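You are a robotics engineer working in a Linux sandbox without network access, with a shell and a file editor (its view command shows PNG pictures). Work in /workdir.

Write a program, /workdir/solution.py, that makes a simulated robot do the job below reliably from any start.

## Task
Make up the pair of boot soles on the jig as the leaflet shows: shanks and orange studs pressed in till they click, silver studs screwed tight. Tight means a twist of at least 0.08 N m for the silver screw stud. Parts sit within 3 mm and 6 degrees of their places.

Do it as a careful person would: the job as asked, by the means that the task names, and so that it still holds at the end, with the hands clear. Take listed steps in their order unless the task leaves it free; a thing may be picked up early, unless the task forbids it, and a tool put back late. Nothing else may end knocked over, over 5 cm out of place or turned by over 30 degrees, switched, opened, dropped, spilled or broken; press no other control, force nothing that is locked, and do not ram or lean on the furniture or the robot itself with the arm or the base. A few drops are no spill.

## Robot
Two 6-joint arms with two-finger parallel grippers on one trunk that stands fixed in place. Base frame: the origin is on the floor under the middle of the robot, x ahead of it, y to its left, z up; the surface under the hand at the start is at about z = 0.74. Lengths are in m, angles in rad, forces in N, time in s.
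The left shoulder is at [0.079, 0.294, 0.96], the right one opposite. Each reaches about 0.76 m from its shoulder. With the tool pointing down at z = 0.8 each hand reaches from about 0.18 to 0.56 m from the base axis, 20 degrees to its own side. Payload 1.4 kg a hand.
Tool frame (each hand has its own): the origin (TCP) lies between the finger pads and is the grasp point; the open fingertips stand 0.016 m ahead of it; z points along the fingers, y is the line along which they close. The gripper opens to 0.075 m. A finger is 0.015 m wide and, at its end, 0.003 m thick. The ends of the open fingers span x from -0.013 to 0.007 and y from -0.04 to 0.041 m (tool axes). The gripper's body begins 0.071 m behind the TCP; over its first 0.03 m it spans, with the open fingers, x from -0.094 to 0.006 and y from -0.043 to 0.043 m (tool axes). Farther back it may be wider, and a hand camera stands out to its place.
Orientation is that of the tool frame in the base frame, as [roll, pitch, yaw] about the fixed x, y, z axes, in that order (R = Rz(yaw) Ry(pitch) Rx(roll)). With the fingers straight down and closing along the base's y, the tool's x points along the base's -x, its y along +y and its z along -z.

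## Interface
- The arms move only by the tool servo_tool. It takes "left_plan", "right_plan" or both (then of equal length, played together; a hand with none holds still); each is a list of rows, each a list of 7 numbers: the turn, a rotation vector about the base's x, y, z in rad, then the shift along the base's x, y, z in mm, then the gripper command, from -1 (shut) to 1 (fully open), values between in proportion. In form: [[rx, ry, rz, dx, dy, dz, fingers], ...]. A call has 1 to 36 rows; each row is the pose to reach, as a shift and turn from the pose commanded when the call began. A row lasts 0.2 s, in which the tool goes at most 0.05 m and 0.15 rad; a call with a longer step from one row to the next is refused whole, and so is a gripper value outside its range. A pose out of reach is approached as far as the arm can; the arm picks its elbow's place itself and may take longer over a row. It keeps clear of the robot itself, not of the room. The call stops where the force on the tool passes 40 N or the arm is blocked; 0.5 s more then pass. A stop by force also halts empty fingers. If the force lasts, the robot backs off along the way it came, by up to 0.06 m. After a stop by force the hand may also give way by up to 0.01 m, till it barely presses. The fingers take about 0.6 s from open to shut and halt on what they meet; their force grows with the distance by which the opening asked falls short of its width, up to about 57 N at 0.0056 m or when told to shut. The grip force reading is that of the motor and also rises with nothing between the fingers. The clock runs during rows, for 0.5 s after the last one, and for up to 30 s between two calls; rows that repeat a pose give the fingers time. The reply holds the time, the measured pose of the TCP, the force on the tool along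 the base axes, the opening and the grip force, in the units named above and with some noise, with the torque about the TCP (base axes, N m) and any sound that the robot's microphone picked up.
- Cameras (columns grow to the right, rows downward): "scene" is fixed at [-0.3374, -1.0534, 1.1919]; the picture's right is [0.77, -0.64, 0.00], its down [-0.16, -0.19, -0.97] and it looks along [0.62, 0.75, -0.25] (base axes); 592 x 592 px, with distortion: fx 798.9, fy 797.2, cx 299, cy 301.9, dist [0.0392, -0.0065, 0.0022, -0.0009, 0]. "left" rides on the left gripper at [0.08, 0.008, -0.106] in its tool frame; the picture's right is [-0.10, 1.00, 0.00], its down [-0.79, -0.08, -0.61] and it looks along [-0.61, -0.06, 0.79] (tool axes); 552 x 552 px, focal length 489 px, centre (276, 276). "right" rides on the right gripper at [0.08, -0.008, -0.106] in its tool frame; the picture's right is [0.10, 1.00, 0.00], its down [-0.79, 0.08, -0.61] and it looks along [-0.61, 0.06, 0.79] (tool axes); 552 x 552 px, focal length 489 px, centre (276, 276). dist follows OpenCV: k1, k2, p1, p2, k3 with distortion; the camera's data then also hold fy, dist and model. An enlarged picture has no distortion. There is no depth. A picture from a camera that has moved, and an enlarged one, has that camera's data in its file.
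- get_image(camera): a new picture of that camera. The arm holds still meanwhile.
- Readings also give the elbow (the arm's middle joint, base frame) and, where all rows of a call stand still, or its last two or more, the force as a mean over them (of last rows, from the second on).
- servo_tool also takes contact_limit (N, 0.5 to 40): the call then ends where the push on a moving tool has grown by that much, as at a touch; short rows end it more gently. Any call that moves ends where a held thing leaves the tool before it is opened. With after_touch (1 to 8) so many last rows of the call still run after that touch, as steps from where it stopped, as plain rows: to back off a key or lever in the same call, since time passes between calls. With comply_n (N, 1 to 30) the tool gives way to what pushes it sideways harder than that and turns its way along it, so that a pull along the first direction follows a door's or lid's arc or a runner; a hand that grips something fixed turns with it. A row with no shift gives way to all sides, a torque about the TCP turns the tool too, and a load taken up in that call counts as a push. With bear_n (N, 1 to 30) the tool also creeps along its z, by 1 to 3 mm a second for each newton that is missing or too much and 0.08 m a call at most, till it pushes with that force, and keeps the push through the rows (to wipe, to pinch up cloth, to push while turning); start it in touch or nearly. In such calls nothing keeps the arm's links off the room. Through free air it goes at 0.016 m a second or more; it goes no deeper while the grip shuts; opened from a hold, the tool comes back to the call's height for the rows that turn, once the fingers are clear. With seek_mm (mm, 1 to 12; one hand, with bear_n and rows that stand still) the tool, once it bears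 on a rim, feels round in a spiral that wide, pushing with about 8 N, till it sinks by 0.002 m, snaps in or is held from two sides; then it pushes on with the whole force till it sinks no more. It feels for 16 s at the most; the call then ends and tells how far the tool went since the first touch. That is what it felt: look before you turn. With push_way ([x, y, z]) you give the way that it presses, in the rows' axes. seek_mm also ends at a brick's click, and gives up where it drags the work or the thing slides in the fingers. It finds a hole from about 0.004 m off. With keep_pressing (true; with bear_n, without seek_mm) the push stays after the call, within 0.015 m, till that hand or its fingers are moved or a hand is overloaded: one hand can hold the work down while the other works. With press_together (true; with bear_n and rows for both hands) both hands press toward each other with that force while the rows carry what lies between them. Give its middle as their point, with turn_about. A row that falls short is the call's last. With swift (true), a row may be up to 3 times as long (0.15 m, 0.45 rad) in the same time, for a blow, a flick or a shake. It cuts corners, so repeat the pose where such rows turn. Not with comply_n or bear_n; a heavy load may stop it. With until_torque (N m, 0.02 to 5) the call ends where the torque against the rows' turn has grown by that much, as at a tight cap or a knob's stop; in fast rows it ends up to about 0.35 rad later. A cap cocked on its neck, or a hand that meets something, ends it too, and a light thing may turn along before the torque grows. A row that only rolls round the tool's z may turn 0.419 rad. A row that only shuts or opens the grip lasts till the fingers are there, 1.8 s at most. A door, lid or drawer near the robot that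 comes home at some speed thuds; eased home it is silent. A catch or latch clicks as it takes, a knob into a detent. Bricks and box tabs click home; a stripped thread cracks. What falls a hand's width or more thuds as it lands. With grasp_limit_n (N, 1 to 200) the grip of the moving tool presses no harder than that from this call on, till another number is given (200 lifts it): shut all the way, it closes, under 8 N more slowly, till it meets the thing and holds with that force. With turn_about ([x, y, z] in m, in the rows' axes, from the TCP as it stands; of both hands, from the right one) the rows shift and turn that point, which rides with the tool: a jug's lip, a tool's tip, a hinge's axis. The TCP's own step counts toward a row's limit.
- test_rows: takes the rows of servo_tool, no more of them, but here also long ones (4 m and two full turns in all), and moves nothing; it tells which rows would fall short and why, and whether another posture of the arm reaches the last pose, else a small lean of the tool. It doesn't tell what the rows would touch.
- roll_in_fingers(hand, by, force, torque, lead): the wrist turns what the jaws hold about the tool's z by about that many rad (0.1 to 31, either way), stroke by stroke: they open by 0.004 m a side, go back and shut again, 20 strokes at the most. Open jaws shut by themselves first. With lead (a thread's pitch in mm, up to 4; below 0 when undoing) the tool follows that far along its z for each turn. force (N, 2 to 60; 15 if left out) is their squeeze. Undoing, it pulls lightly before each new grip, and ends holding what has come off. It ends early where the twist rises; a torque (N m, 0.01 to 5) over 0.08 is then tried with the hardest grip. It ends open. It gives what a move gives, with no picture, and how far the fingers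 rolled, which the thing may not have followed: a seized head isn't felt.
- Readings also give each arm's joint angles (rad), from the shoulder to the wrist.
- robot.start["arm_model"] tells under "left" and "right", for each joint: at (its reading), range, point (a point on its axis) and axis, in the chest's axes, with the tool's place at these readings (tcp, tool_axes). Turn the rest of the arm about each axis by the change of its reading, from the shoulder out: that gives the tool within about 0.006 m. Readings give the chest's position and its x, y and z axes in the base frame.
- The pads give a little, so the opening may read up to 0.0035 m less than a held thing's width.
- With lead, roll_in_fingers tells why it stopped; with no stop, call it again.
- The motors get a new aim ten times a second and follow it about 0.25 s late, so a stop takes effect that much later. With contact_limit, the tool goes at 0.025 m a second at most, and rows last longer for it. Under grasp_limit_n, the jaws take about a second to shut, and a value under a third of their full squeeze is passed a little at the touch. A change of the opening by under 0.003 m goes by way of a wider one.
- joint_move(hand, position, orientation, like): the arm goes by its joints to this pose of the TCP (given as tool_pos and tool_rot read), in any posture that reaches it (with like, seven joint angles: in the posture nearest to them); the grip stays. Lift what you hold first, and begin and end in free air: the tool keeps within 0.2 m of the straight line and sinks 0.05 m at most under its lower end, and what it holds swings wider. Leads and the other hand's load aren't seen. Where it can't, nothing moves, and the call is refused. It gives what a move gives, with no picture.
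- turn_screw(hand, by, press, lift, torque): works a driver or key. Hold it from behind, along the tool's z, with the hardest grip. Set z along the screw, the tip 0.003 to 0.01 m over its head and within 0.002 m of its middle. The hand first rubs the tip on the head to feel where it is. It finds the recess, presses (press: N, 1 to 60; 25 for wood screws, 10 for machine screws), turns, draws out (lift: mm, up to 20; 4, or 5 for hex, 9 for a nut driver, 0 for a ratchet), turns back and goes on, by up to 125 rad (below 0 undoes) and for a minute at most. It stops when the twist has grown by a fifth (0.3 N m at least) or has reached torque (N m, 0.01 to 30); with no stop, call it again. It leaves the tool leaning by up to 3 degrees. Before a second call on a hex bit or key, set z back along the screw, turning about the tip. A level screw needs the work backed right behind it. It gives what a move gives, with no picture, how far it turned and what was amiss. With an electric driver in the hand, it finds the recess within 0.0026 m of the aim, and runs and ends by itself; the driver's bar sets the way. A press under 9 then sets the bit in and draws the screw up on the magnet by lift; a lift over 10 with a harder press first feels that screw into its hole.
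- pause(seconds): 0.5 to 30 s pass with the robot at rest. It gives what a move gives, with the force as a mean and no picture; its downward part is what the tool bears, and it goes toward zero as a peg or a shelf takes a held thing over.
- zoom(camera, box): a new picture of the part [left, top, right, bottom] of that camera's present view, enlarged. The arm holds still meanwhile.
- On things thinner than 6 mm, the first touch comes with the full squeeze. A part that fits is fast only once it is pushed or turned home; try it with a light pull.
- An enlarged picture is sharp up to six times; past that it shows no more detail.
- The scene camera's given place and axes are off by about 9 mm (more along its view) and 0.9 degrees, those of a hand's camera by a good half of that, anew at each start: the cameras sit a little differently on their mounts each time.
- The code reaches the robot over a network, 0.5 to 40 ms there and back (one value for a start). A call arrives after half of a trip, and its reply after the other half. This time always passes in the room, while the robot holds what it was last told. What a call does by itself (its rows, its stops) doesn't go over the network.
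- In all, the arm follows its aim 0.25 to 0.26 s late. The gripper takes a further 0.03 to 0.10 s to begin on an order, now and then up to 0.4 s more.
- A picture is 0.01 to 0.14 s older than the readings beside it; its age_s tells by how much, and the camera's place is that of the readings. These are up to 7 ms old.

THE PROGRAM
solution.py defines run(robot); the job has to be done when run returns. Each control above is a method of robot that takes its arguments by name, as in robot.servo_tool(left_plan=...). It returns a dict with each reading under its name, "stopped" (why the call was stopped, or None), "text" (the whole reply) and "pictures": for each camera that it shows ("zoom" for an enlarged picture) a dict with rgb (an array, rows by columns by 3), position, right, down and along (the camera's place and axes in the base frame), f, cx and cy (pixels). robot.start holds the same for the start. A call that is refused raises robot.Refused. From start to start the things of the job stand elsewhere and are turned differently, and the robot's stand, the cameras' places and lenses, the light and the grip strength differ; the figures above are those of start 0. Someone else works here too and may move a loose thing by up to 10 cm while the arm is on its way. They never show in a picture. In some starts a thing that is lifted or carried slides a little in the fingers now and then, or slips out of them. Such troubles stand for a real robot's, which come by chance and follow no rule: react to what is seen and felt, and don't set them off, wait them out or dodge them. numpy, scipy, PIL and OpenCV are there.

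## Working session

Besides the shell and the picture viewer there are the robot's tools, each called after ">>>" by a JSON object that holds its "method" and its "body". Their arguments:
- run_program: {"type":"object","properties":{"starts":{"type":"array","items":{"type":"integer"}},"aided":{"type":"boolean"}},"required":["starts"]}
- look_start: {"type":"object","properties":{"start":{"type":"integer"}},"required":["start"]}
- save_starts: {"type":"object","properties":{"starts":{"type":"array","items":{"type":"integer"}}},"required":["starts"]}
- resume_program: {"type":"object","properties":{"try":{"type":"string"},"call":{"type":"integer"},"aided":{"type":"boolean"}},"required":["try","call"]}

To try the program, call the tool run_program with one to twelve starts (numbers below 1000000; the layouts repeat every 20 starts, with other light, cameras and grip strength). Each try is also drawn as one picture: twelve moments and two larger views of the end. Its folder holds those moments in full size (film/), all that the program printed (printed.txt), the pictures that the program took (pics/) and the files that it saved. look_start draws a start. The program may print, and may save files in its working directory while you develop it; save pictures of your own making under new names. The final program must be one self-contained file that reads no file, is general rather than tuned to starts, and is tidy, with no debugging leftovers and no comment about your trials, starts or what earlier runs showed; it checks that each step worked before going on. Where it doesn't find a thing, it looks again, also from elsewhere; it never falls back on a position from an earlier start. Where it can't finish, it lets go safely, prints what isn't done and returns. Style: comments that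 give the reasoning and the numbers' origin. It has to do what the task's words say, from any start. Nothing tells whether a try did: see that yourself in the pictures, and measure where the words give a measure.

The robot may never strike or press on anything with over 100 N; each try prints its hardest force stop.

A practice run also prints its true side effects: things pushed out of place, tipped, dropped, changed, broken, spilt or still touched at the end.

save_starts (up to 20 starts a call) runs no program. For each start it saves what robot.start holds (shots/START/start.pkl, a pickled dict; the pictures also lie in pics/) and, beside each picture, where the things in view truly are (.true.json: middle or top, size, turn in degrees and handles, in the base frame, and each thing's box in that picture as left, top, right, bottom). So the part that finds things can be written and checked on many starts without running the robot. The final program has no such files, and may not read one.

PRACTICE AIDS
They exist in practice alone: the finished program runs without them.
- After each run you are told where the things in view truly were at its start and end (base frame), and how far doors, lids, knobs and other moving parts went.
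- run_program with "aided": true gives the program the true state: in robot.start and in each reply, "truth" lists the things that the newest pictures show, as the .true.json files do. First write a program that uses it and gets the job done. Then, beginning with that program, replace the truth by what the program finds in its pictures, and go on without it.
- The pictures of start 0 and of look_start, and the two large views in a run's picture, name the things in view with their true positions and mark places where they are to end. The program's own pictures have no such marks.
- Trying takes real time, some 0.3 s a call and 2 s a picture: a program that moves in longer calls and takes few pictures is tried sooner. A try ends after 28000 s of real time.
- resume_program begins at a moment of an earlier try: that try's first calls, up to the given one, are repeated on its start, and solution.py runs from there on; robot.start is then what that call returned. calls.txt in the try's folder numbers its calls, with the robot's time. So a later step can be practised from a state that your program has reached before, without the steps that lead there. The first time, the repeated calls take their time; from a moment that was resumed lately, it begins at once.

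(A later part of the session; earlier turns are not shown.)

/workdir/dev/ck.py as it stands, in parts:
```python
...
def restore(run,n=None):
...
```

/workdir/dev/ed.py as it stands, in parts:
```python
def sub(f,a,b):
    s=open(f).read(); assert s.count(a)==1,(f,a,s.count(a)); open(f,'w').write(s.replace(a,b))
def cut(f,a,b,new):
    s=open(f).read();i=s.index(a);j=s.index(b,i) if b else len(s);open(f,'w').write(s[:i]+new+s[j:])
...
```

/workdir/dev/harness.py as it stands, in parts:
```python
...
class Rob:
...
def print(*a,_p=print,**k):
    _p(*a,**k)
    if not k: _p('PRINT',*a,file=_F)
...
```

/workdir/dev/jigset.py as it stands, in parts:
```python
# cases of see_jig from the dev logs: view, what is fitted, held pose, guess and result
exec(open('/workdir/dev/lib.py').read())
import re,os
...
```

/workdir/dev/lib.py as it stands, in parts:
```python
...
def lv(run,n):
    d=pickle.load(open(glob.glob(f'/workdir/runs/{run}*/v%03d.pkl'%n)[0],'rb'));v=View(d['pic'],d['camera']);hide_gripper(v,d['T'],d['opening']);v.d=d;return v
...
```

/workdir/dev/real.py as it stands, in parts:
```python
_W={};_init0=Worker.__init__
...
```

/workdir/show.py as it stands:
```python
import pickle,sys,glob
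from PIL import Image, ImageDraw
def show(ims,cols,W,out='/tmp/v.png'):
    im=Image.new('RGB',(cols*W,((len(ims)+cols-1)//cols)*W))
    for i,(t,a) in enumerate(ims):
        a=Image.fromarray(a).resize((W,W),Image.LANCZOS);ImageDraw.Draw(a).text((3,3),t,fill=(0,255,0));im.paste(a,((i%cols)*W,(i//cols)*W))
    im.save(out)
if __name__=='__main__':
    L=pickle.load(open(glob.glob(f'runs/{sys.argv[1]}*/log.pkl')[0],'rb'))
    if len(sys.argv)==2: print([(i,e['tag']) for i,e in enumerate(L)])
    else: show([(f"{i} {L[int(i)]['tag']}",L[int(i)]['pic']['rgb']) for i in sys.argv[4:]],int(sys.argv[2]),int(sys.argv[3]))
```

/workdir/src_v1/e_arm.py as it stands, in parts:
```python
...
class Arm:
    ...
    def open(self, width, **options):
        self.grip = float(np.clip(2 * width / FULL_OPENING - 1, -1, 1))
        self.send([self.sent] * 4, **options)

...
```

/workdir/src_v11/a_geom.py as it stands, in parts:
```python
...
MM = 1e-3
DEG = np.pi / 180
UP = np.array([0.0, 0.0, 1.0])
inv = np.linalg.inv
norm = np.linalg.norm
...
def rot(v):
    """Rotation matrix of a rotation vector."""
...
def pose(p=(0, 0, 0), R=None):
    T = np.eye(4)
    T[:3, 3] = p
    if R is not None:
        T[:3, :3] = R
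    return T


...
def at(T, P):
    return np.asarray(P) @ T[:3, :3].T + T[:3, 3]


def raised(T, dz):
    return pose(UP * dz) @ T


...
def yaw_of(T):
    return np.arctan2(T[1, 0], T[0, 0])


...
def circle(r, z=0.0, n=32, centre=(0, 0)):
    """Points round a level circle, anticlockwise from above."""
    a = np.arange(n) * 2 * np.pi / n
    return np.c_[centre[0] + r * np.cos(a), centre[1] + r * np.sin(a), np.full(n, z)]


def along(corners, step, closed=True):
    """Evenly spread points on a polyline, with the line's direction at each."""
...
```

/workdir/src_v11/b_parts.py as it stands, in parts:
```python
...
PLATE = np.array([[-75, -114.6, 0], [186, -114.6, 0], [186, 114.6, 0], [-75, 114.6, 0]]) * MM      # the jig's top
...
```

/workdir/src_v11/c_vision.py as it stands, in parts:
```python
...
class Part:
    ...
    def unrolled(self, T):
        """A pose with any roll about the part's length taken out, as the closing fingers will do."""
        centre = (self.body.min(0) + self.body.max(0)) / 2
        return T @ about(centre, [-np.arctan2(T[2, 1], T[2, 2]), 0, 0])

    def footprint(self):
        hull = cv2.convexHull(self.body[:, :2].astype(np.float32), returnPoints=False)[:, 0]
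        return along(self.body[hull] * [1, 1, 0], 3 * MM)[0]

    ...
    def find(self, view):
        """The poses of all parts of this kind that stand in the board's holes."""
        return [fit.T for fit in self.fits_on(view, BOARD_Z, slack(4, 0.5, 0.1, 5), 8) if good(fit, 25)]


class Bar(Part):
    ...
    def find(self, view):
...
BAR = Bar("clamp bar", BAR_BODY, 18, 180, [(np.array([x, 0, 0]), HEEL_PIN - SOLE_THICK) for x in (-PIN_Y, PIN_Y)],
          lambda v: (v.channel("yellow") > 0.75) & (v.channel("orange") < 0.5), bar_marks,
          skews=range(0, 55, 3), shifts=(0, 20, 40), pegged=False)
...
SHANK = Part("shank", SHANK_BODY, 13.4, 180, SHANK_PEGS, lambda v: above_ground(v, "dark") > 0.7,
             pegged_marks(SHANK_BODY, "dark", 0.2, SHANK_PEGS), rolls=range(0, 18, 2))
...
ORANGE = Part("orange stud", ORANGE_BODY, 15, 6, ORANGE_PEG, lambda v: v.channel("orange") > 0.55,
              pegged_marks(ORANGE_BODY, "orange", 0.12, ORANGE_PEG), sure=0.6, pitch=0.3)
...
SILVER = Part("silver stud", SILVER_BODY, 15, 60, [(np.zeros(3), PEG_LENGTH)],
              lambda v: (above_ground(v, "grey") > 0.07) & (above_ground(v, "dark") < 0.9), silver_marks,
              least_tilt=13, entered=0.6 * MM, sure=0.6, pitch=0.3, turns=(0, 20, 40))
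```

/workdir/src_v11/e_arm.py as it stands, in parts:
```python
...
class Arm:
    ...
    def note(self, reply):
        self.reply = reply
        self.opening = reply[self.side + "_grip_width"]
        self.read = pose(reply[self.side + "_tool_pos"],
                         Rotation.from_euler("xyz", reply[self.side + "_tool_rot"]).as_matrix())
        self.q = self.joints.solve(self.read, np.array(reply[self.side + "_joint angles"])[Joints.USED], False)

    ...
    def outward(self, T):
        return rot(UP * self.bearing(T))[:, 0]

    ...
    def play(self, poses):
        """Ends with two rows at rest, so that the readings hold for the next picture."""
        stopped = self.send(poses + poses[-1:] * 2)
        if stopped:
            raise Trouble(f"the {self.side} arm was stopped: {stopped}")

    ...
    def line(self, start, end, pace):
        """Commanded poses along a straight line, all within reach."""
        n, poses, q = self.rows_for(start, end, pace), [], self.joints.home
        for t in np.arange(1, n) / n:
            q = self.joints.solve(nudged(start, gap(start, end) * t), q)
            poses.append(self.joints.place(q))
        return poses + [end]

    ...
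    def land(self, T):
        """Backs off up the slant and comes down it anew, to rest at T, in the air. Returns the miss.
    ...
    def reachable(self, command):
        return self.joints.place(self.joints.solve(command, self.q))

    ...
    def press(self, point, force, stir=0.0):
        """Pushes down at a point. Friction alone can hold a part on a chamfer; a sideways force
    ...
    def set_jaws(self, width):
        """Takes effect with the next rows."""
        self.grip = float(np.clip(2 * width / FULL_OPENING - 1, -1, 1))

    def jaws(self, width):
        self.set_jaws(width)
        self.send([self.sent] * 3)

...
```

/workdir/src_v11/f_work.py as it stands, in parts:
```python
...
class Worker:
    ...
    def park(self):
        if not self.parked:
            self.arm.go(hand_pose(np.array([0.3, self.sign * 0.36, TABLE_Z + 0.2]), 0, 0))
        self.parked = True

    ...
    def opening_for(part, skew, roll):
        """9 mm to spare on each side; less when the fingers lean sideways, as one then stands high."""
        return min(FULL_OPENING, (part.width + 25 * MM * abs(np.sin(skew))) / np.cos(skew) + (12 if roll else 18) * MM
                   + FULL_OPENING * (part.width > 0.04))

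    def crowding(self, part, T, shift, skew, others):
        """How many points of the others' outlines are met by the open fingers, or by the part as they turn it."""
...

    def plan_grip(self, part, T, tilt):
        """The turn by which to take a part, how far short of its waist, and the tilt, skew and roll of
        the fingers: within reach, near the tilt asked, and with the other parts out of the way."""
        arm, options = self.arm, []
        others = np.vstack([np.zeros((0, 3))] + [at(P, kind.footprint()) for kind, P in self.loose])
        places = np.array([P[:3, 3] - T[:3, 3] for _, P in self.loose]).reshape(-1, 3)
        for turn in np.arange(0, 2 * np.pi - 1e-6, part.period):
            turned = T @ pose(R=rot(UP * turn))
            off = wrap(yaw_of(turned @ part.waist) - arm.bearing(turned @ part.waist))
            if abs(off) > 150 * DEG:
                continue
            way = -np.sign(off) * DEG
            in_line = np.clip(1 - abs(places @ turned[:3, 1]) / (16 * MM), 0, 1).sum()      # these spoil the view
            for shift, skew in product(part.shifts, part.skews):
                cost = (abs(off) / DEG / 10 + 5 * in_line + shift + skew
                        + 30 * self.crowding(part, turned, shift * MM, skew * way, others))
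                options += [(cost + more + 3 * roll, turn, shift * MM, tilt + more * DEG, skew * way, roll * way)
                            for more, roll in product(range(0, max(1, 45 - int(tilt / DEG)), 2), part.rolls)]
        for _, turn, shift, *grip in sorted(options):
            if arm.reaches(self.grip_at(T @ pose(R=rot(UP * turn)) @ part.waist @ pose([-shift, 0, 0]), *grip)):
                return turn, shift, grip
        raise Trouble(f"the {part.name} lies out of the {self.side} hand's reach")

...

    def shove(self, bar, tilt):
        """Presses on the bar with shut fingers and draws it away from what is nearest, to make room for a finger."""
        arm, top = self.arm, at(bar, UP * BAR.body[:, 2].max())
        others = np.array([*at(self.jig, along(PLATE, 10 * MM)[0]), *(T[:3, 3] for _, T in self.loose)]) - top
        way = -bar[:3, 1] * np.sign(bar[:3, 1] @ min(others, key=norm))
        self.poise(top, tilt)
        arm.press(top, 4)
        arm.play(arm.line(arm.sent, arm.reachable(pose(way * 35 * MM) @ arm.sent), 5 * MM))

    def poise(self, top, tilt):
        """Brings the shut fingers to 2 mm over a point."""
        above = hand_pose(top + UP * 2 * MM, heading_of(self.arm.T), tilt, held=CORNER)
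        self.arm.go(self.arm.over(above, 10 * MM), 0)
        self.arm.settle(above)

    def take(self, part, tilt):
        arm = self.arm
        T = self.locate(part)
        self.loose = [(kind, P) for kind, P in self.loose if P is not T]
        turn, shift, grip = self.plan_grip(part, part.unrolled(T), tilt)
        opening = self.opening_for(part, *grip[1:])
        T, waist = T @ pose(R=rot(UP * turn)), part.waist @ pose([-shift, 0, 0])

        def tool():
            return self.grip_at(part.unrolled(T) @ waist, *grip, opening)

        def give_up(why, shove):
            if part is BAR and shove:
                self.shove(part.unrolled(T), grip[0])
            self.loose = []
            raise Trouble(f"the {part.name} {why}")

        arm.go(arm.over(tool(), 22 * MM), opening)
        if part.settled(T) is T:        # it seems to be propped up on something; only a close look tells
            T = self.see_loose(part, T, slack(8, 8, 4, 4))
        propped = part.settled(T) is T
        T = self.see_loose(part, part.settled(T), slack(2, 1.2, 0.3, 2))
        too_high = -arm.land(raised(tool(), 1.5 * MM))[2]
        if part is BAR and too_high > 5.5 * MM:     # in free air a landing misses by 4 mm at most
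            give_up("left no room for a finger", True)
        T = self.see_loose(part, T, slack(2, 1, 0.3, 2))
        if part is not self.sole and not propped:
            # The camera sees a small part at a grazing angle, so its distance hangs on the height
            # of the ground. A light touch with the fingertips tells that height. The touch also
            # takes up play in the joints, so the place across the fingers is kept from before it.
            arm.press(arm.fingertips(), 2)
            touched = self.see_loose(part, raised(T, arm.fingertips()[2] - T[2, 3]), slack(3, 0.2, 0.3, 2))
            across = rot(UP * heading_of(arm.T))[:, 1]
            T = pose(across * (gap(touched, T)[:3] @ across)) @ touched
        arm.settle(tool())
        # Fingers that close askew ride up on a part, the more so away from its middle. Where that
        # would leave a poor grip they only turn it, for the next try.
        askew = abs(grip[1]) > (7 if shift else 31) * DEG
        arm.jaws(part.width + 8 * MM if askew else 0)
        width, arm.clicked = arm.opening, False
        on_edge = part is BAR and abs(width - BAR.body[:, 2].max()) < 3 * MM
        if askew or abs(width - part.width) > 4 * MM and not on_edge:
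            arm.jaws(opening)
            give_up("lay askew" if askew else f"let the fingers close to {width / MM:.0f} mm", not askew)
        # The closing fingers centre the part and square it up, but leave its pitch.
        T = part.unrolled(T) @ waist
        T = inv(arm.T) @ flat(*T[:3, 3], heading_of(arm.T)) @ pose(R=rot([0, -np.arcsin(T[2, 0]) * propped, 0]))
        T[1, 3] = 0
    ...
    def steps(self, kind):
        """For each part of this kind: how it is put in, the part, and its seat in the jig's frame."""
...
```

```bash
cd /workdir; cat dev/ck.py; cat dev/plan.py; cat dev/res.py; cat dev/drop.py; for d in runs/0[2-4]*; do if grep -q "clamp bar is no longer" $d/dev.txt 2>/dev/null; then echo "== $d"; awk '/===== 3/{p=1} /===== 4/{p=0} p' $d/dev.txt | grep "PLAN\|fit see_loose\|PRINT" | sed -e 's/x \[.*doubt \[[^]]*\]//' | head -14 | cut -c1-120; fi; done | head -150
```

```text
import pickle as _pk
_PARTS={p.name:p for p in [BAR,SHANK,ORANGE,SILVER,*SOLES.values()]}
def restore(run,n=None):
    class U(_pk.Unpickler):
        def persistent_load(s,i): return None if i=='rob' else _PARTS[i]
    out={};fs=sorted(glob.glob(f'/workdir/runs/{run}*/ck_{n or "*"}.pkl'),key=lambda f:int(f.split('ck_')[1][:-4]))
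    for k,(w,a,j) in U(open(fs[0],'rb')).load().items():
        W=Worker.__new__(Worker);W.__dict__.update(w)
        W.arm=Arm.__new__(Arm);W.arm.__dict__.update(a);W.arm.joints=Joints.__new__(Joints);W.arm.joints.__dict__.update(j);out[k]=W
    return out

_plan0=Worker.plan_grip
def _plan(self,part,T,tilt):
    out=_plan0(self,part,T,tilt);LOG('   PLAN',part.name,'turn %.0f shift %.0f'%(out[0]/DEG,out[1]/MM),np.array(out[2])/DEG);return out
Worker.plan_grip=_plan
def run(robot):
    global ROB
    ROB=Rob(robot);import glob
    x=ROB.start['left_tool_pos']
    run_=RUN;n=sorted(int(f.split('ck_')[1][:-4]) for f in glob.glob(f'/workdir/runs/{run_}/ck_*'))[2]
    W=restore(run_,n);_W.update(W)
    for w in W.values(): w.arm.note(ROB.start);w.arm.sent=w.arm.rest=w.arm.read;w.arm.set_jaws(w.arm.opening);w.loose=[]
    w=W['right'];w.lay(*w.steps('clamp bar')[0][1:])
# lets go of one part in mid-carry, to exercise the recovery
_enter0=Worker.enter;_drop={}
def _enter(self,seat):
    if not _drop:
        rng=np.random.default_rng(int(abs(ROB.start['left_tool_pos'][0]*1e4+ROB.start['right_tool_pos'][1]*1e5))+SALT)
        _drop.update(step=int(rng.choice(DROPS)),f=rng.uniform(0.6,0.85),roll=rng.choice([-0.9,0.9]));LOG('DROPPLAN',_drop)
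    if len(self.fitted)+1==_drop['step'] and 'done' not in _drop:
        _drop['done']=1;arm=self.arm;cnt=[0]
        def send(poses,**k):
            del arm.send
            n=int(len(poses)*_drop['f'])
            arm.send(poses[:n]);g=arm.grip
            if _drop['roll'] and self.part is BAR:
                c=self.carried();arm.send(arm.line(arm.sent,arm.reachable(about(c[:3,3],c[:3,0]*_drop['roll'])@arm.sent),0.02))
            arm.set_jaws(self.part.width+14*MM);arm.send([arm.sent]*3);arm.grip=g;arm.send([arm.sent]*3)
            print('TEST: let go at',arm.T[:3,3]*1e3)
            return 'the held thing left the tool'
        arm.send=send
    return _enter0(self,seat)
Worker.enter=_enter
== runs/031_start41
PRINT Trying again: the clamp bar lay askew.
PRINT Trying again: the clamp bar is no longer where it was seen.
PRINT TEST: let go at [510.6 -8.7 825.6]
PRINT Trying again: the right arm was stopped: the held thing left the tool.
PRINT Trying again: the clamp bar is no longer where it was seen.
PRINT Trying again: the clamp bar is no longer where it was seen.
PRINT Trying again: the clamp bar is no longer where it was seen.
PRINT Trying again: the clamp bar is no longer where it was seen.
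PRINT Stopped, because the clamp bar is no longer where it was seen. Not done or not finished: the clamp bar, right shan
== runs/031_start42
PRINT Trying again: the clamp bar is no longer where it was seen.
PRINT TEST: let go at [575.6 -173.3 818.2]
PRINT Trying again: the right arm was stopped: the held thing left the tool.
PRINT Trying again: the clamp bar is no longer where it was seen.
PRINT Trying again: the fingers closed to 0 mm on the clamp bar.
PRINT Trying again: the right arm was stopped: stopped in row 14 (right hand): the held thing left the tool; the command
PRINT Trying again: the fingers closed to 0 mm on the clamp bar.
== runs/031_start46
PRINT Trying again: the clamp bar lay askew.
PRINT TEST: let go at [512.0 -6.0 824.8]
PRINT Trying again: the right arm was stopped: the held thing left the tool.
PRINT Trying again: the clamp bar is no longer where it was seen.
PRINT Trying again: the clamp bar is no longer where it was seen.
PRINT Trying again: the clamp bar is no longer where it was seen.
PRINT Trying again: the clamp bar is no longer where it was seen.
PRINT Trying again: the clamp bar is no longer where it was seen.
PRINT Stopped, because the clamp bar is no longer where it was seen. Not done or not finished: the clamp bar, right shan
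== runs/032_start72
   fit see_loose share 0.95 n 284  T [668.8 -323.3 752.5] [0.2 -0.2 86.0]
   fit see_loose share 0.79 n 217  T [670.3 -323.0 751.9] [0.3 -0.4 86.2]
   fit see_loose share 0.65 n 175  T [668.5 -323.6 752.5] [0.2 -0.3 85.9]
PRINT Trying again: the clamp bar lay askew.
   fit see_loose share 0.13 n 33  T [666.1 -328.2 740.3] [-0.1 0.0 48.6]
PRINT Trying again: the clamp bar is no longer where it was seen.
   fit see_loose share 0.14 n 33  T [666.1 -328.9 740.7] [-0.0 -0.0 48.9]
PRINT Trying again: the clamp bar is no longer where it was seen.
   fit see_loose share 0.52 n 126  T [663.2 -333.9 751.6] [0.1 -0.2 47.2]
   fit see_loose share 0.15 n 42  T [663.1 -333.7 751.7] [0.1 -0.2 47.2]
PRINT Trying again: the clamp bar is no longer where it was seen.
   fit see_loose share 0.55 n 137  T [662.7 -334.0 751.7] [0.1 -0.3 47.3]
   fit see_loose share 0.20 n 59  T [663.0 -334.1 752.2] [0.1 -0.1 47.3]
PRINT Trying again: the clamp bar is no longer where it was seen.
== runs/033_start62
   PLAN clamp bar turn 180 shift 20 [41.0 36.0 0.0]
   fit see_loose share 0.96 n 276  T [657.9 -325.7 751.7] [-0.1 -0.1 -88.7]
   fit see_loose share 0.87 n 190  T [659.6 -327.0 751.6] [0.1 -0.2 -88.5]
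   fit see_loose share 0.77 n 162  T [657.3 -326.6 752.3] [-0.0 -0.3 -88.8]
PRINT Trying again: the clamp bar lay askew.
   PLAN clamp bar turn 180 shift 20 [41.0 27.0 0.0]
   fit see_loose share 0.96 n 288  T [663.9 -326.7 751.8] [-0.2 -0.3 -79.3]
   fit see_loose share 0.81 n 188  T [665.0 -327.5 751.5] [-0.2 -0.5 -79.2]
   fit see_loose share 0.71 n 165  T [664.0 -326.8 752.9] [-0.2 -0.5 -79.2]
PRINT Trying again: the right arm was stopped: stopped in row 30 (right hand): the held thing left the tool; the command
   PLAN clamp bar turn 0 shift 20 [25.0 -0.0 -0.0]
   fit see_loose share 0.40 n 91  T [582.6 -118.1 741.2] [-0.0 -0.0 25.8]
   fit see_loose share 0.31 n 91  T [583.7 -118.1 741.6] [-0.0 -0.0 25.6]
PRINT Trying again: the clamp bar is no longer where it was seen.
== runs/033_start63
   PLAN clamp bar turn 180 shift 40 [43.0 48.0 0.0]
   fit see_loose share 0.95 n 261  T [673.2 -306.2 752.0] [-0.1 -0.1 -90.0]
   fit see_loose share 0.76 n 168  T [674.4 -307.3 752.2] [-0.3 -0.4 -90.5]
   fit see_loose share 0.72 n 154  T [673.6 -306.6 751.9] [-0.1 -0.3 -90.1]
PRINT Trying again: the clamp bar lay askew.
   PLAN clamp bar turn 180 shift 40 [43.0 27.0 0.0]
   fit see_loose share 0.94 n 239  T [689.8 -304.4 751.7] [-0.1 -0.3 -70.2]
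   fit see_loose share 0.71 n 121  T [691.2 -305.4 751.5] [-0.2 -0.4 -70.2]
   fit see_loose share 0.65 n 111  T [689.0 -304.5 751.9] [-0.4 -0.7 -70.7]
PRINT Trying again: the right arm was stopped: stopped in row 18 (right hand): the held thing left the tool; the command
   PLAN clamp bar turn 0 shift 40 [27.0 0.0 0.0]
   fit see_loose share 0.86 n 217  T [680.1 -224.8 738.4] [0.2 -0.4 -2.2]
   fit see_loose share 0.85 n 226  T [680.8 -224.9 737.7] [0.2 -0.6 -2.2]
   fit see_loose share 0.21 n 55  T [675.9 -227.0 751.4] [0.1 -0.6 -3.9]
== runs/033_start71
   PLAN clamp bar turn 180 shift 40 [43.0 51.0 0.0]
   fit see_loose share 0.98 n 285  T [680.5 -306.1 751.7] [-0.2 -0.2 -90.2]
   fit see_loose share 0.75 n 200  T [682.2 -307.2 751.6] [-0.3 -0.4 -90.6]
   fit see_loose share 0.66 n 164  T [680.7 -306.1 751.6] [-0.1 -0.2 -90.2]
PRINT Trying again: the clamp bar lay askew.
   PLAN clamp bar turn 180 shift 40 [43.0 24.0 0.0]
   fit see_loose share 0.96 n 238  T [701.9 -302.8 751.2] [-0.2 -0.3 -63.3]
   fit see_loose share 0.61 n 104  T [702.3 -303.3 751.8] [-0.2 -0.4 -63.6]
   fit see_loose share 0.60 n 97  T [701.1 -303.5 751.8] [-0.4 -0.7 -63.9]
PRINT Trying again: the right arm was stopped: stopped in row 26 (right hand): the held thing left the tool; the command
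   PLAN clamp bar turn 0 shift 40 [29.0 -0.0 -0.0]
   fit see_loose share 0.12 n 27  T [612.6 -118.9 740.2] [0.0 -0.0 34.3]
PRINT Trying again: the clamp bar is no longer where it was seen.
   PLAN clamp bar turn 0 shift 40 [29.0 -0.0 -0.0]
== runs/033_start72
   PLAN clamp bar turn 0 shift 40 [43.0 -42.0 -0.0]
   fit see_loose share 0.98 n 219  T [669.3 -322.7 752.8] [0.2 -0.3 86.1]
   fit see_loose share 0.95 n 186  T [670.4 -321.6 752.6] [0.3 -0.5 86.5]
   fit see_loose share 0.74 n 130  T [668.8 -322.6 753.3] [0.5 -0.7 86.8]
PRINT Trying again: the clamp bar lay askew.
   PLAN clamp bar turn 0 shift 40 [39.0 -3.0 -0.0]
   fit see_loose share 0.39 n 85  T [683.1 -346.8 751.9] [0.0 -0.1 45.3]
   fit see_loose share 0.24 n 50  T [683.1 -346.8 752.1] [0.1 -0.1 44.9]
PRINT Trying again: the clamp bar is no longer where it was seen.
   PLAN clamp bar turn 0 shift 40 [43.0 -3.0 -0.0]
   fit see_loose share 0.97 n 194  T [699.7 -329.7 752.5] [0.1 -0.3 45.3]
   fit see_loose share 0.63 n 122  T [701.7 -328.4 752.3] [0.2 -0.5 45.4]
   fit see_loose share 0.54 n 103  T [698.9 -331.0 753.0] [0.1 -0.3 45.3]
== runs/034_start81
   PLAN clamp bar turn 180 shift 0 [37.0 36.0 0.0]
   fit see_loose share 0.00 n 0  T [647.2 -311.1 752.5] [0.0 0.0 -89.7]
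PRINT Trying again: the clamp bar is no longer where it was seen.
   PLAN clamp bar turn 0 shift 0 [33.0 -36.0 -0.0]
   fit see_loose share 0.96 n 285  T [620.6 -371.0 752.5] [0.2 -0.3 90.1]
   fit see_loose share 0.95 n 254  T [620.8 -371.0 752.2] [0.3 -0.4 90.2]
   fit see_loose share 0.90 n 246  T [619.8 -371.5 752.7] [0.2 -0.3 90.0]
PRINT Trying again: the clamp bar lay askew.
   PLAN clamp bar turn 0 shift 0 [29.0 -27.0 -0.0]
   fit see_loose share 0.94 n 283  T [622.2 -369.1 752.7] [0.3 -0.4 76.4]
   fit see_loose share 0.82 n 224  T [622.4 -368.9 752.6] [0.4 -0.6 76.6]
   fit see_loose share 0.81 n 223  T [621.7 -369.5 753.6] [0.1 -0.3 76.2]
== runs/035_start92
   PLAN clamp bar turn 0 shift 0 [43.0 -39.0 -0.0]
   fit see_loose share 0.95 n 284  T [669.2 -323.7 752.6] [0.2 -0.2 86.0]
   fit see_loose share 0.67 n 183  T [670.8 -322.7 752.3] [0.3 -0.4 86.2]
   fit see_loose share 0.55 n 145  T [668.6 -324.0 752.6] [0.3 -0.3 86.3]
PRINT Trying again: the clamp bar lay askew.
   PLAN clamp bar turn 0 shift 0 [41.0 -30.0 -0.0]
   fit see_loose share 0.93 n 280  T [671.5 -324.5 752.6] [0.2 -0.3 74.6]
   fit see_loose share 0.71 n 197  T [673.2 -324.0 752.2] [0.2 -0.5 74.6]
   fit see_loose share 0.63 n 173  T [671.5 -325.1 752.7] [0.1 -0.4 74.6]
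PRINT Trying again: the right arm was stopped: stopped in row 14 (right hand): the held thing left the tool; the command
   PLAN clamp bar turn 0 shift 0 [39.0 -0.0 -0.0]
   fit see_loose share 0.03 n 10  T [663.2 -249.4 739.6] [-0.0 0.0 49.7]
PRINT Trying again: the clamp bar is no longer where it was seen.
   PLAN clamp bar turn 0 shift 0 [37.0 -0.0 -0.0]
== runs/036_start40
   PLAN clamp bar turn 180 shift 0 [39.0 27.0 0.0]
   fit see_loose share 0.93 n 250  T [642.2 -309.7 751.8] [-0.3 -0.2 -86.5]
   fit see_loose share 0.93 n 254  T [642.5 -309.9 751.5] [-0.1 -0.3 -86.5]
   fit see_loose share 0.87 n 233  T [641.5 -308.8 751.8] [-0.0 -0.3 -86.3]
PRINT TEST: let go at [500.1 -10.0 825.8]
PRINT Trying again: the right arm was stopped: the held thing left the tool.
   PLAN clamp bar turn 0 shift 0 [25.0 -0.0 -0.0]
   fit see_loose share 0.85 n 195  T [478.4 6.2 765.2] [73.1 69.9 65.7]
PRINT Trying again: the clamp bar stood on its edge.
   PLAN clamp bar turn 0 shift 0 [25.0 -0.0 -0.0]
   fit see_loose share 0.08 n 20  T [510.4 -0.0 738.7] [-0.0 0.0 85.0]
PRINT Trying again: the clamp bar is no longer where it was seen.
   PLAN clamp bar turn 0 shift 0 [25.0 -0.0 -0.0]
   fit see_loose share 0.90 n 228  T [495.4 5.5 767.1] [71.5 66.0 65.2]
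== runs/036_start42
   PLAN clamp bar turn 180 shift 0 [39.0 36.0 0.0]
   fit see_loose share 0.96 n 258  T [658.3 -326.0 752.3] [-0.4 -0.4 -89.1]
   fit see_loose share 0.88 n 218  T [659.1 -326.0 752.0] [-0.2 -0.3 -88.9]
   fit see_loose share 0.85 n 211  T [657.8 -325.6 752.5] [-0.2 -0.3 -88.7]
```

```bash
cd /workdir; for p in 030 032 034 035 041; do for d in runs/${p}_*; do n=$(grep -c "no longer where" $d/printed.txt); [ $n -gt 0 ] && echo "$d: $(grep 'no longer where' $d/printed.txt | sort | uniq -c | tr '\n' ';' | sed 's/Trying again: the//g; s/is no longer where it was seen.//g')"; done; done; echo; grep -h "PLAN clamp" runs/041_*/dev.txt runs/035_*/dev.txt | awk '{print $7,$8,$9}' | sort | uniq -c | sort -rn | head -40; sed -n 1,200p dev/harness.py | head -120
```

```text
runs/030_start52:       2  orange stud ;
runs/030_start68:       2  silver stud ;
runs/032_start72:       1 Stopped, because the clamp bar  Not done or not finished: the clamp bar, right shank, left shank, left orange studs, right orange studs, right silver studs, left silver studs;      6  clamp bar ;
runs/034_start81:       1  clamp bar ;
runs/035_start92:       1 Stopped, because the clamp bar  Not done or not finished: the clamp bar, right shank, left shank, left orange studs, right orange studs, right silver studs, left silver studs;      5  clamp bar ;
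runs/041_start109:       1  clamp bar ;      1  shank ;

      6 0 [43.0 42.0
      3 0 [43.0 33.0
      3 0 [43.0 27.0
      3 0 [39.0 30.0
      3 0 [39.0 -0.0
      2 0 [43.0 30.0
      2 0 [43.0 3.0
      2 0 [43.0 24.0
      2 0 [43.0 -33.0
      2 0 [41.0 36.0
      2 0 [37.0 36.0
      1 20 [43.0 12.0
      1 20 [41.0 12.0
      1 0 [43.0 45.0
      1 0 [43.0 21.0
      1 0 [43.0 18.0
      1 0 [43.0 12.0
      1 0 [43.0 -39.0
      1 0 [43.0 -21.0
      1 0 [41.0 24.0
      1 0 [41.0 21.0
      1 0 [41.0 -30.0
      1 0 [41.0 -24.0
      1 0 [41.0 -0.0
      1 0 [39.0 33.0
      1 0 [37.0 39.0
      1 0 [37.0 30.0
      1 0 [37.0 21.0
      1 0 [37.0 18.0
      1 0 [37.0 -0.0
      1 0 [35.0 30.0
      1 0 [35.0 24.0
      1 0 [35.0 -0.0
      1 0 [33.0 33.0
      1 0 [25.0 0.0

# ======================= development harness =======================
import pickle as _pk, os as _os, time as _tm, sys as _sys, traceback as _tb
np.set_printoptions(precision=1,suppress=True,linewidth=220,formatter={'float':lambda x:'%.1f'%x})
_F=open('dev.txt','w',buffering=1)
def LOG(*a): print(*a,file=_F)
def mmdeg(g): return np.r_[g[:3]*1e3,g[3:6]/DEG,g[6:]]
class Rob:
    def __init__(s,r,n=0): s.r=r;s.n=n;s.pics=0;s.start=r.start;s.Refused=r.Refused;s.truth=r.start.get('truth')
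    def __getattr__(s,k):
        f=getattr(s.r,k)
        def g(**kw):
            s.n+=1;t0=_tm.time();out=f(**kw)
            if 'truth' in out: s.truth=out['truth']
            if 'pictures' in out and out['pictures']: s.pics+=1
            fr=_sys._getframe(1);st=[]
            while fr and len(st)<4:
                if fr.f_code.co_name[0] not in '_<' and fr.f_code.co_name not in('play','see'): st.append(fr.f_code.co_name)
                fr=fr.f_back
            h='left' if 'left_plan' in kw or kw.get('hand')=='left' or kw.get('camera')=='left' else 'right'
            opt={a:b for a,b in kw.items() if not a.endswith('_plan')}
            if k in('get_image','zoom'): LOG(f'#{s.n} pic {s.pics} {h}',st[1:3],'%.1fs'%(_tm.time()-t0));return out
            known=('mean force','stops so far','_tool_','_ft_','_grip','_joint a','_elbow','chest','truth','text','pictures','time_s','stopped','joints allow')
            extra={a:b for a,b in out.items() if not any(x in a for x in known)}
            rows=kw.get(h+'_plan')
            LOG(f'#{s.n} t={out.get("time_s")} {k if k!="servo_tool" else ""} {h}',"<".join(st[1:]),opt or '',(len(rows),np.array(rows[-1][3:6])) if rows else '','->',np.array(out[h+'_tool_pos'])*1e3,'F',out[h+'_ft_force'],'M',out[h+'_ft_torque'],'w',out[h+'_grip_width'],out[h+'_gripper_force'],out['stopped'] or '',extra or '','%.1fs'%(_tm.time()-t0))
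            odd=[l for l in out['text'].split('\n') if not any(l.startswith(p) for p in('left_','right_','time_s','chest','left joints','right joints','truth'))]
            if odd: LOG('   TEXT',odd)
            return out
        return g
ROB=None
_fit0=Fit.__init__;_ov={}
def _fit(self,view,marks,guess,*a,**k):
    _fit0(self,view,marks,guess,*a,**k)
    who=_sys._getframe(1).f_code.co_name
    if who=='find_mount': LOG('   mount',round(self.share,2),mmdeg(self.x));return
    LOG('   fit',who,'share %.2f n %d'%(self.share,self.count),'x',mmdeg(self.x),'doubt',mmdeg(self.doubt[:6]),'T',self.T[:3,3]*1e3,rotvec(self.T[:3,:3])/DEG)
    if _ov.get('n')!=ROB.pics: _ov.update(n=ROB.pics,A=cv2.resize(view.rgb,None,fx=2,fy=2,interpolation=cv2.INTER_CUBIC))
    A=_ov['A']
    for m,P,uv,n,_ in self.laid():
        off,ok=m.trace(view,uv,n,2)
        for u,o,kk in zip(uv,off,ok): cv2.circle(A,(int(u[0]*2),int(u[1]*2)),0,(0,255,0) if kk and abs(o)<1.2 else (255,0,255),2)
    cv2.imwrite('o%03d.jpg'%ROB.pics,A[...,::-1],[1,85])
Fit.__init__=_fit
_look0=Arm.look
def _look(self,*a,**k):
    v=_look0(self,*a,**k)
    _pk.dump(dict(pic=v.picture,camera=v.camera,T=self.T,q=self.q,opening=self.opening,side=self.side,truth=ROB.truth),open('v%03d.pkl'%ROB.pics,'wb'))
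    return v
Arm.look=_look
_PARTS={p.name:p for p in [BAR,SHANK,ORANGE,SILVER,*SOLES.values()]}
def checkpoint(name,W):
    class P(_pk.Pickler):
        def persistent_id(s,o): return 'rob' if o is ROB else o.name if isinstance(o,Part) else None
    st={k:({a:b for a,b in vars(w).items() if a not in('arm',)},{a:b for a,b in vars(w.arm).items() if a not in('joints','reply')},vars(w.arm.joints)) for k,w in W.items()}
    P(open(f'ck_{ROB.n}.pkl','wb')).dump(st);LOG('CHECKPOINT',name,ROB.n)
def restore(run,n):
    import glob
    class U(_pk.Unpickler):
        def persistent_load(s,i): return ROB if i=='rob' else _PARTS[i]
    out={}
    for k,(w,a,j) in U(open(glob.glob(f'/workdir/runs/{run}*/ck_{n}.pkl')[0],'rb')).load().items():
        W=Worker.__new__(Worker);W.__dict__.update(w)
        W.arm=Arm.__new__(Arm);W.arm.__dict__.update(a);W.arm.joints=Joints.__new__(Joints);W.arm.joints.__dict__.update(j);out[k]=W
    return out
_miss0=Worker.misses
def _miss(self,seat):
    m=_miss0(self,seat);R=rot(UP*self.arm.bearing(seat));LOG('   MISS',self.part.name,(m@R*1e3).round(1).tolist(),'lean',rotvec(self.carried()[:3,:3]@seat[:3,:3].T)/DEG,'held',self.held[:3,3]*1e3,'tilt %.1f'%(180-lean_of(self.arm.T)/DEG));return m
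Worker.misses=_miss
_creep0=Arm.creep
_land0=Arm.land
def _land(self,T):
    m=_land0(self,T);R=rot(UP*self.bearing(self.T));e=gap(T,self.T)
    LOG('   LAND lead',self.lead[:3]@R*1e3,self.lead[3:]/DEG,'off',e[:3]@R*1e3,e[3:]/DEG);return m
_press0=Arm.press
def _press(self,*a,**k):
    T=self.T;out=_press0(self,*a,**k);R=rot(UP*self.bearing(T));e=gap(T,self.T)
    LOG('   PRESS',a[1:],k,'moved',e[:3]@R*1e3,e[3:]/DEG);return out
Arm.press=_press
Arm.land=_land
def print(*a,_p=print,**k):
    _p(*a,**k)
    if not k: _p('PRINT',*a,file=_F)
def _creep(self,*stops,**k):
    w=gap(self.T,stops[-1]);R=rot(UP*self.bearing(self.T));_creep0(self,*stops,**k);e=gap(stops[-1],self.T)
    LOG('   CREEP',_sys._getframe(1).f_code.co_name,'way',w[:3]@R*1e3,w[3:]/DEG,'off',e[:3]@R*1e3,e[3:]/DEG)
Arm.creep=_creep
_send0=Arm.send;_MV=open('moves.pkl','wb')
def _send(self,poses,**k):
    q0=self.q;c0=self.joints.solve(self.sent,self.q,False)
    out=_send0(self,poses,**k)
    prev=[T for T in poses if not np.allclose(T,poses[-1])]
    c=self.joints.solve(self.sent,self.q,False)
    _pk.dump(dict(n=ROB.n,side=self.side,q0=q0,c0=c0,q=self.q,c=c,cprev=self.joints.solve(prev[-1],self.q,False) if prev else c0,who=[_sys._getframe(i).f_code.co_name for i in(1,2)],rows=len(poses),opening=self.opening,out=out),_MV);_MV.flush()
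    return out
Arm.send=_send
def zoomat(side,box): return ROB.zoom(camera=side,box=[int(b) for b in box])
```

```bash
cd /workdir; cat > /tmp/a.py <<'E'
exec(open('/workdir/dev/lib.py').read());exec(open('/workdir/dev/ck.py').read())
import time
W=restore('041_start109',76)['right']
for k,T in W.loose: print(k.name,T[:3,3]*1e3,yaw_of(T)/DEG)
v=lv('041_start109',43)
loose=[(k,T) for k in [BAR,SHANK,ORANGE,SILVER] for T in k.find(v)]
for k,T in loose: print(k.name,T[:3,3]*1e3,yaw_of(T)/DEG)
bar=loose[0][1];W.loose=loose[1:]
others=np.vstack([at(P,k.footprint()) for k,P in W.loose])
t=time.time();print(W.plan_grip(BAR,bar,25*DEG),time.time()-t)
for turn in (0,np.pi):
  for sh in (0,20,40):
    print(turn,sh,[W.crowding(BAR,bar@pose(R=rot(UP*turn)),sh*MM,s*DEG,others) for s in range(-30,31,6)])
fp=at(bar,BAR.footprint());print('gap',np.min(norm(fp[:,None,:2]-others[None,:,:2],axis=2))*1e3)
print(W.tray[:3,3],yaw_of(W.tray)/DEG)
E
python3 /tmp/a.py
```

```text
clamp bar [ 676.815 -313.025  752.434] 92.99965309449881
shank [ 616.31  -305.882  752.443] 92.88887469635002
orange stud [ 522.215 -335.611  752.496] 0.15558722919012186
orange stud [ 519.752 -285.608  752.498] -0.15348372317402384
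orange stud [ 567.154 -333.403  752.496] 0.07545542338112153
orange stud [ 564.658 -283.42   752.496] 0.09046085847659051
silver stud [ 476.867 -337.677  752.557] 3.7826329076595693
silver stud [ 474.363 -287.804  752.581] 66.44141254478959
clamp bar [ 664.641 -339.714  752.43 ] 113.19373627815867
shank [ 616.359 -305.494  752.395] 93.0067859352394
orange stud [ 522.338 -335.052  752.49 ] 0.11788685710902745
orange stud [ 519.923 -285.107  752.497] -0.047150763317522985
orange stud [ 567.27  -332.915  752.492] -0.3731560557761999
orange stud [ 564.822 -282.952  752.496] -0.15023736143565306
(np.float64(3.141592653589793), 0.0, [0.7504915783575616, np.float64(0.20943951023931956), np.float64(0.0)]) 4.464390754699707
0 0 [np.int64(0), np.int64(0), np.int64(0), np.int64(0), np.int64(0), np.int64(0), np.int64(0), np.int64(4), np.int64(7), np.int64(11), np.int64(16)]
0 20 [np.int64(0), np.int64(0), np.int64(0), np.int64(0), np.int64(0), np.int64(0), np.int64(1), np.int64(7), np.int64(13), np.int64(20), np.int64(26)]
0 40 [np.int64(0), np.int64(0), np.int64(0), np.int64(0), np.int64(0), np.int64(0), np.int64(3), np.int64(9), np.int64(20), np.int64(28), np.int64(33)]
3.141592653589793 0 [np.int64(0), np.int64(0), np.int64(0), np.int64(0), np.int64(0), np.int64(0), np.int64(0), np.int64(4), np.int64(7), np.int64(11), np.int64(16)]
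3.141592653589793 20 [np.int64(0), np.int64(0), np.int64(0), np.int64(0), np.int64(0), np.int64(0), np.int64(1), np.int64(5), np.int64(8), np.int64(11), np.int64(13)]
3.141592653589793 40 [np.int64(11), np.int64(12), np.int64(13), np.int64(8), np.int64(7), np.int64(6), np.int64(7), np.int64(8), np.int64(9), np.int64(11), np.int64(13)]
gap 9.852515363159092
[ 0.527 -0.439  0.762] 5.901771324768182
```

```bash
cd /workdir; cat > /tmp/a.py <<'E'
exec(open('/workdir/dev/lib.py').read());exec(open('/workdir/dev/ck.py').read())
import time,re
seen=set()
for run in sorted(glob.glob('/workdir/runs/041*'))+sorted(glob.glob('/workdir/runs/035*')):
    s=int(run.split('start')[1])%20
    if s in seen: continue
    seen.add(s)
    n=sorted(int(f.split('ck_')[1][:-4]) for f in glob.glob(run+'/ck_*'))[2]
    W=restore(run.split('/')[-1],n)['right']
    bar=[T for k,T in W.loose if k is BAR][0];W.loose=[(k,T) for k,T in W.loose if k is not BAR]
    others=np.vstack([at(P,k.footprint()) for k,P in W.loose])
    turn,sh,g=W.plan_grip(BAR,bar,25*DEG)
    T=bar@pose(R=rot(UP*turn));fp=at(T@pose(R=rot(UP*g[1])),BAR.footprint())
    print(run[-12:],s,bar[:2,3]*1e3,'%.0f'%(yaw_of(bar)/DEG),'shift',sh,np.array(g)/DEG,'crowd',W.crowding(BAR,T,sh,g[1],others),'gap %.1f'%(np.min(norm(fp[:,None,:2]-others[None,:,:2],axis=2))*1e3),flush=True)
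E
python3 /tmp/a.py
```

```text
041_start100 0 [ 639.658 -309.566] 94 shift 0.0 [33. 33.  0.] crowd 0 gap 16.5
041_start101 1 [ 648.201 -311.197] 90 shift 0.0 [37. 36.  0.] crowd 0 gap 13.6
041_start102 2 [ 656.901 -325.578] 91 shift 0.0 [43. 33.  0.] crowd 0 gap 16.7
041_start103 3 [ 671.865 -306.333] 90 shift 0.0 [43. 42.  0.] crowd 0 gap 7.2
041_start104 4 [ 648.671 -315.942] 90 shift 0.0 [37. 36.  0.] crowd 0 gap 13.6
041_start105 5 [ 636.339 -313.905] 92 shift 0.0 [35. 30.  0.] crowd 0 gap 19.7
041_start106 6 [ 661.538 -311.22 ] 92 shift 0.0 [41. 36.  0.] crowd 0 gap 13.6
041_start107 7 [ 649.433 -292.577] 97 shift 0.0 [39. 30.  0.] crowd 0 gap 19.7
041_start108 8 [ 671.669 -300.602] 91 shift 0.0 [43. 42.  0.] crowd 0 gap 7.1
041_start109 9 [ 676.815 -313.025] 93 shift 0.0 [43. 42.  0.] crowd 0 gap 7.1
/041_start98 18 [ 654.682 -313.293] 91 shift 0.0 [37. 39.  0.] crowd 0 gap 10.5
/041_start99 19 [ 674.336 -310.664] 93 shift 0.0 [43. 42.  0.] crowd 0 gap 7.1
/035_start90 10 [ 637.364 -312.413] 92 shift 0.0 [37. 30.  0.] crowd 0 gap 19.7
/035_start91 11 [ 678.301 -306.791] 90 shift 0.0 [43. 45.  0.] crowd 0 gap 3.8
/035_start92 12 [ 666.083 -325.079] 86 shift 0.0 [ 43. -39.  -0.] crowd 0 gap 23.4
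/035_start93 13 [ 655.124 -331.425] 84 shift 0.0 [ 43. -33.  -0.] crowd 0 gap 27.7
/035_start94 14 [ 641.926 -337.711] 87 shift 0.0 [39. 33.  0.] crowd 0 gap 16.4
/035_start95 15 [ 651.846 -327.775] 87 shift 0.0 [ 43. -33.  -0.] crowd 0 gap 27.8
/035_start96 16 [ 646.125 -311.273] 93 shift 0.0 [39. 30.  0.] crowd 0 gap 19.7
/035_start97 17 [ 668.171 -306.213] 98 shift 0.0 [43. 33.  0.] crowd 0 gap 16.6
```

```bash
cd /workdir; cat dev/ed.py; cat > /tmp/e.py <<'E'
exec(open('/workdir/dev/ed.py').read())
sub(F,'''    def plan_grip(self, part, T, tilt):
        """The turn by which to take a part, how far short of its waist, and the tilt, skew and roll of
        the fingers: within reach, near the tilt asked, and with the other parts out of the way."""
        arm, options = self.arm, []
        others = np.vstack([np.zeros((0, 3))] + [at(P, kind.footprint()) for kind, P in self.loose])
''','''    def outlines(self):
        return np.vstack([np.zeros((0, 3))] + [at(P, kind.footprint()) for kind, P in self.loose])

    def plan_grip(self, part, T, tilt):
        """The turn by which to take a part, how far short of its waist, and the tilt, skew and roll of
        the fingers: within reach, near the tilt asked, and if it can be with the other parts out of the way."""
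        arm, options, others = self.arm, [], self.outlines()
''')
cut(F,'    def shove(self, bar, tilt):','    def poise(self, top, tilt):','''    def shove(self, bar, tilt):
        """Presses on the bar with shut fingers and draws it 35 mm along, to make room for a finger."""
        arm, top = self.arm, at(bar, UP * BAR.body[:, 2].max())
        others = np.vstack([at(self.jig, along(PLATE, 5 * MM)[0]), self.outlines()])

        def cost(way):
            """What comes within 20 mm of the bar counts against a way, and so does each 10 mm more of reach."""
            near = np.vstack([at(inv(bar), others - way * share)[:, :2] for share in (0.5, 1)])
            gaps = norm(np.maximum(abs(near) - BAR.body[:, :2].max(0), 0), axis=1)
            return np.maximum(1 - gaps / (20 * MM), 0).sum() + way @ arm.outward(bar) / (10 * MM)
        self.poise(top, tilt)
        arm.press(top, 4)
        arm.play(arm.line(arm.sent, arm.reachable(pose(min(circle(35 * MM, n=16), key=cost)) @ arm.sent), 5 * MM))

''')
sub(F,'''        opening = self.opening_for(part, *grip[1:])
        T, waist = T @ pose(R=rot(UP * turn)), part.waist @ pose([-shift, 0, 0])
''','''        opening = self.opening_for(part, *grip[1:])
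        T, waist = T @ pose(R=rot(UP * turn)), part.waist @ pose([-shift, 0, 0])
        crowded = self.crowding(part, part.unrolled(T), shift, grip[1], self.outlines())
''')
sub(F,'''                self.shove(part.unrolled(T), grip[0])
            self.loose = []
''','''                self.shove(part.unrolled(T), grip[0])
                self.mistakes += 1
            self.loose = []
''')
sub(F,'''        too_high = -arm.land(raised(tool(), 1.5 * MM))[2]
''','''        if part is BAR and crowded and self.mistakes < 4:       # rising, it could lift a shank out of the board
            give_up("lay too close to another part", True)
        too_high = -arm.land(raised(tool(), 1.5 * MM))[2]
''')
sub(F,'''        # would leave a poor grip they only turn it, for the next try.
        askew = abs(grip[1]) > (7 if shift else 31) * DEG
        arm.jaws(part.width + 8 * MM if askew else 0)
''','''        # would leave a poor grip they only turn it, for the next try: each 1 mm to spare leaves 3 degrees.
        askew = abs(grip[1]) > (7 if shift else 31) * DEG
        arm.jaws(part.width + (8 if abs(grip[1]) > 31 * DEG else 1.5) * MM if askew else 0)
''')
E
python3 /tmp/e.py; grep -n "def circle" -A6 src/a_geom.py; grep -n "def along" -A10 src/*.py
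echo 'RESUME=None;RLAST=17;LAST=17;SALT=0;RUN="041_start109"' > dev/cfg.py; cat > dev/res.py <<'E'
def run(robot):
    global ROB
    ROB=Rob(robot);import glob
    run_=RUN;n=sorted(int(f.split('ck_')[1][:-4]) for f in glob.glob(f'/workdir/runs/{run_}/ck_*'))[2]
    W=restore(run_,n);_W.update(W)
    for w in W.values(): w.arm.note(ROB.start);w.arm.sent=w.arm.rest=w.arm.read;w.arm.set_jaws(w.arm.opening);w.loose=[]
    w=W['right']
    for kind in 'clamp bar','shank':
        put,part,seat=w.steps(kind)[0];put(part,seat);w.fitted.append((part,seat))
    w.park()
E
./build.sh dev/harness.py dev/cfg.py dev/real.py dev/plan.py dev/res.py; cat dev/real.py
```

```text
def sub(f,a,b):
    s=open(f).read(); assert s.count(a)==1,(f,a,s.count(a)); open(f,'w').write(s.replace(a,b))
def cut(f,a,b,new):
    s=open(f).read();i=s.index(a);j=s.index(b,i) if b else len(s);open(f,'w').write(s[:i]+new+s[j:])
A,B,C,D,E,F=['/workdir/src/'+n+'.py' for n in('a_geom','b_parts','c_vision','d_joints','e_arm','f_work')]
94:def circle(r, z=0.0, n=32, centre=(0, 0)):
95-    """Points round a level circle, anticlockwise from above."""
96-    a = np.arange(n) * 2 * np.pi / n
97-    return np.c_[centre[0] + r * np.cos(a), centre[1] + r * np.sin(a), np.full(n, z)]
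98-
99-
100-def along(corners, step, closed=True):
src/a_geom.py:100:def along(corners, step, closed=True):
src/a_geom.py-101-    """Evenly spread points on a polyline, with the line's direction at each."""
src/a_geom.py-102-    ends = np.roll(corners, -1, 0) if closed else corners[1:]
src/a_geom.py-103-    d = ends - corners[:len(ends)]
src/a_geom.py-104-    length = norm(d, axis=1)
src/a_geom.py-105-    run = np.r_[0, np.cumsum(length)]
src/a_geom.py-106-    s = np.arange(step / 2, run[-1], step)
src/a_geom.py-107-    i = np.searchsorted(run, s) - 1
src/a_geom.py-108-    return corners[i] + d[i] * ((s - run[i]) / length[i])[:, None], d[i] / length[i, None]
src/a_geom.py-109-
src/a_geom.py-110-
1691 solution.py
_W={};_init0=Worker.__init__
def _init(self,robot,side,fitted): _init0(self,robot,side,fitted);_W[side]=self
Worker.__init__=_init
class _Stop(Exception): pass
def _wrap(name):
    f=getattr(Worker,name)
    def _g(self,part,seat):
        k=len(self.fitted)+1
        checkpoint('before %d'%k,_W)
        if k>LAST: raise _Stop
        LOG('=====',k,self.side,part.name,_tm.strftime('%H:%M:%S'));return f(self,part,seat)
    setattr(Worker,name,_g)
for _n in('lay','press_in','screw_in'): _wrap(_n)
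_survey0=Worker.survey
def _survey(w):
    _survey0(w);LOG('errors',w.arm.errors/DEG,'mount',w.arm.mount[:3,3]*1e3,'jig',w.jig[:3,3]*1e3,rotvec(w.jig[:3,:3])/DEG)
Worker.survey=_survey
_run0=run
def run(robot):
    global ROB
    ROB=Rob(robot)
    try: _run0(ROB)
    except _Stop: pass
```

>>> {"method": "resume_program", "body": {"try": "041_start109", "call": 91}}

```text
start 109: the program ran to its end; ended at 543 s after 182 calls; force stops 0; side effects: none; picture: runs/042_start109/film.png
truly, at the start (base frame, m): left boot sole middle [0.576, 0.349, 0.757], turned -94.0 degrees; right boot sole middle [0.568, -0.438, 0.757], turned -85.0 degrees; yellow clamp bar middle [0.662, -0.315, 0.758], turned -87.0 degrees; black shank middle [0.612, 0.22, 0.754], turned -2.0 degrees; orange stud middle [0.516, 0.199, 0.756], turned -92.0 degrees; orange stud middle [0.518, 0.249, 0.756], turned -92.0 degrees; orange stud middle [0.561, 0.197, 0.756], turned -92.0 degrees; orange stud middle [0.562, 0.247, 0.756], turned -92.0 degrees; silver screw stud middle [0.471, 0.2, 0.757], turned -92.0 degrees; silver screw stud middle [0.473, 0.25, 0.757], turned -92.0 degrees; black shank middle [0.601, -0.308, 0.754], turned 3.0 degrees; orange stud middle [0.505, -0.288, 0.756], turned -87.0 degrees; orange stud middle [0.508, -0.338, 0.756], turned -87.0 degrees; orange stud middle [0.55, -0.286, 0.756], turned -87.0 degrees; orange stud middle [0.553, -0.336, 0.756], turned -87.0 degrees; silver screw stud middle [0.46, -0.29, 0.757], turned -87.0 degrees
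truly, at the end (base frame, m): left boot sole middle [0.567, 0.069, 0.756], turned -90.0 degrees; right boot sole middle [0.566, -0.039, 0.756], turned -90.0 degrees; yellow clamp bar middle [0.51, 0.015, 0.766], turned 90.0 degrees; black shank middle [0.612, 0.22, 0.754], turned -2.0 degrees; orange stud middle [0.516, 0.199, 0.756], turned -92.0 degrees; orange stud middle [0.518, 0.249, 0.756], turned -92.0 degrees; orange stud middle [0.561, 0.197, 0.756], turned -92.0 degrees; orange stud middle [0.562, 0.247, 0.756], turned -92.0 degrees; silver screw stud middle [0.471, 0.2, 0.757], turned -92.0 degrees; silver screw stud middle [0.473, 0.25, 0.757], turned -92.0 degrees; black shank middle [0.56, -0.042, 0.762], turned 88.0 degrees; orange stud middle [0.505, -0.288, 0.756], turned -87.0 degrees; orange stud middle [0.508, -0.338, 0.756], turned -87.0 degrees; orange stud middle [0.55, -0.286, 0.756], turned -87.0 degrees; orange stud middle [0.553, -0.336, 0.756], turned -87.0 degrees; silver screw stud middle [0.46, -0.29, 0.757], turned -87.0 degrees
Trying again: the clamp bar lay too close to another part.
Trying again: the clamp bar lay too close to another part.
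Trying again: the clamp bar lay too close to another part.
Trying again: the clamp bar lay too close to another part.
Trying again: the clamp bar lay askew.
Trying again: the right arm was stopped: stopped in row 31 (right hand): the held thing left the tool; the commanded pose is now the measured one.
Trying again: the clamp bar is no longer where it was seen.
Trying again: the clamp bar is no longer where it was seen.
Trying again: the right arm was stopped: stopped in row 16 (right hand): the held thing left the tool; the commanded pose is now the measured one.
Trying again: the clamp bar stood on its edge.
```

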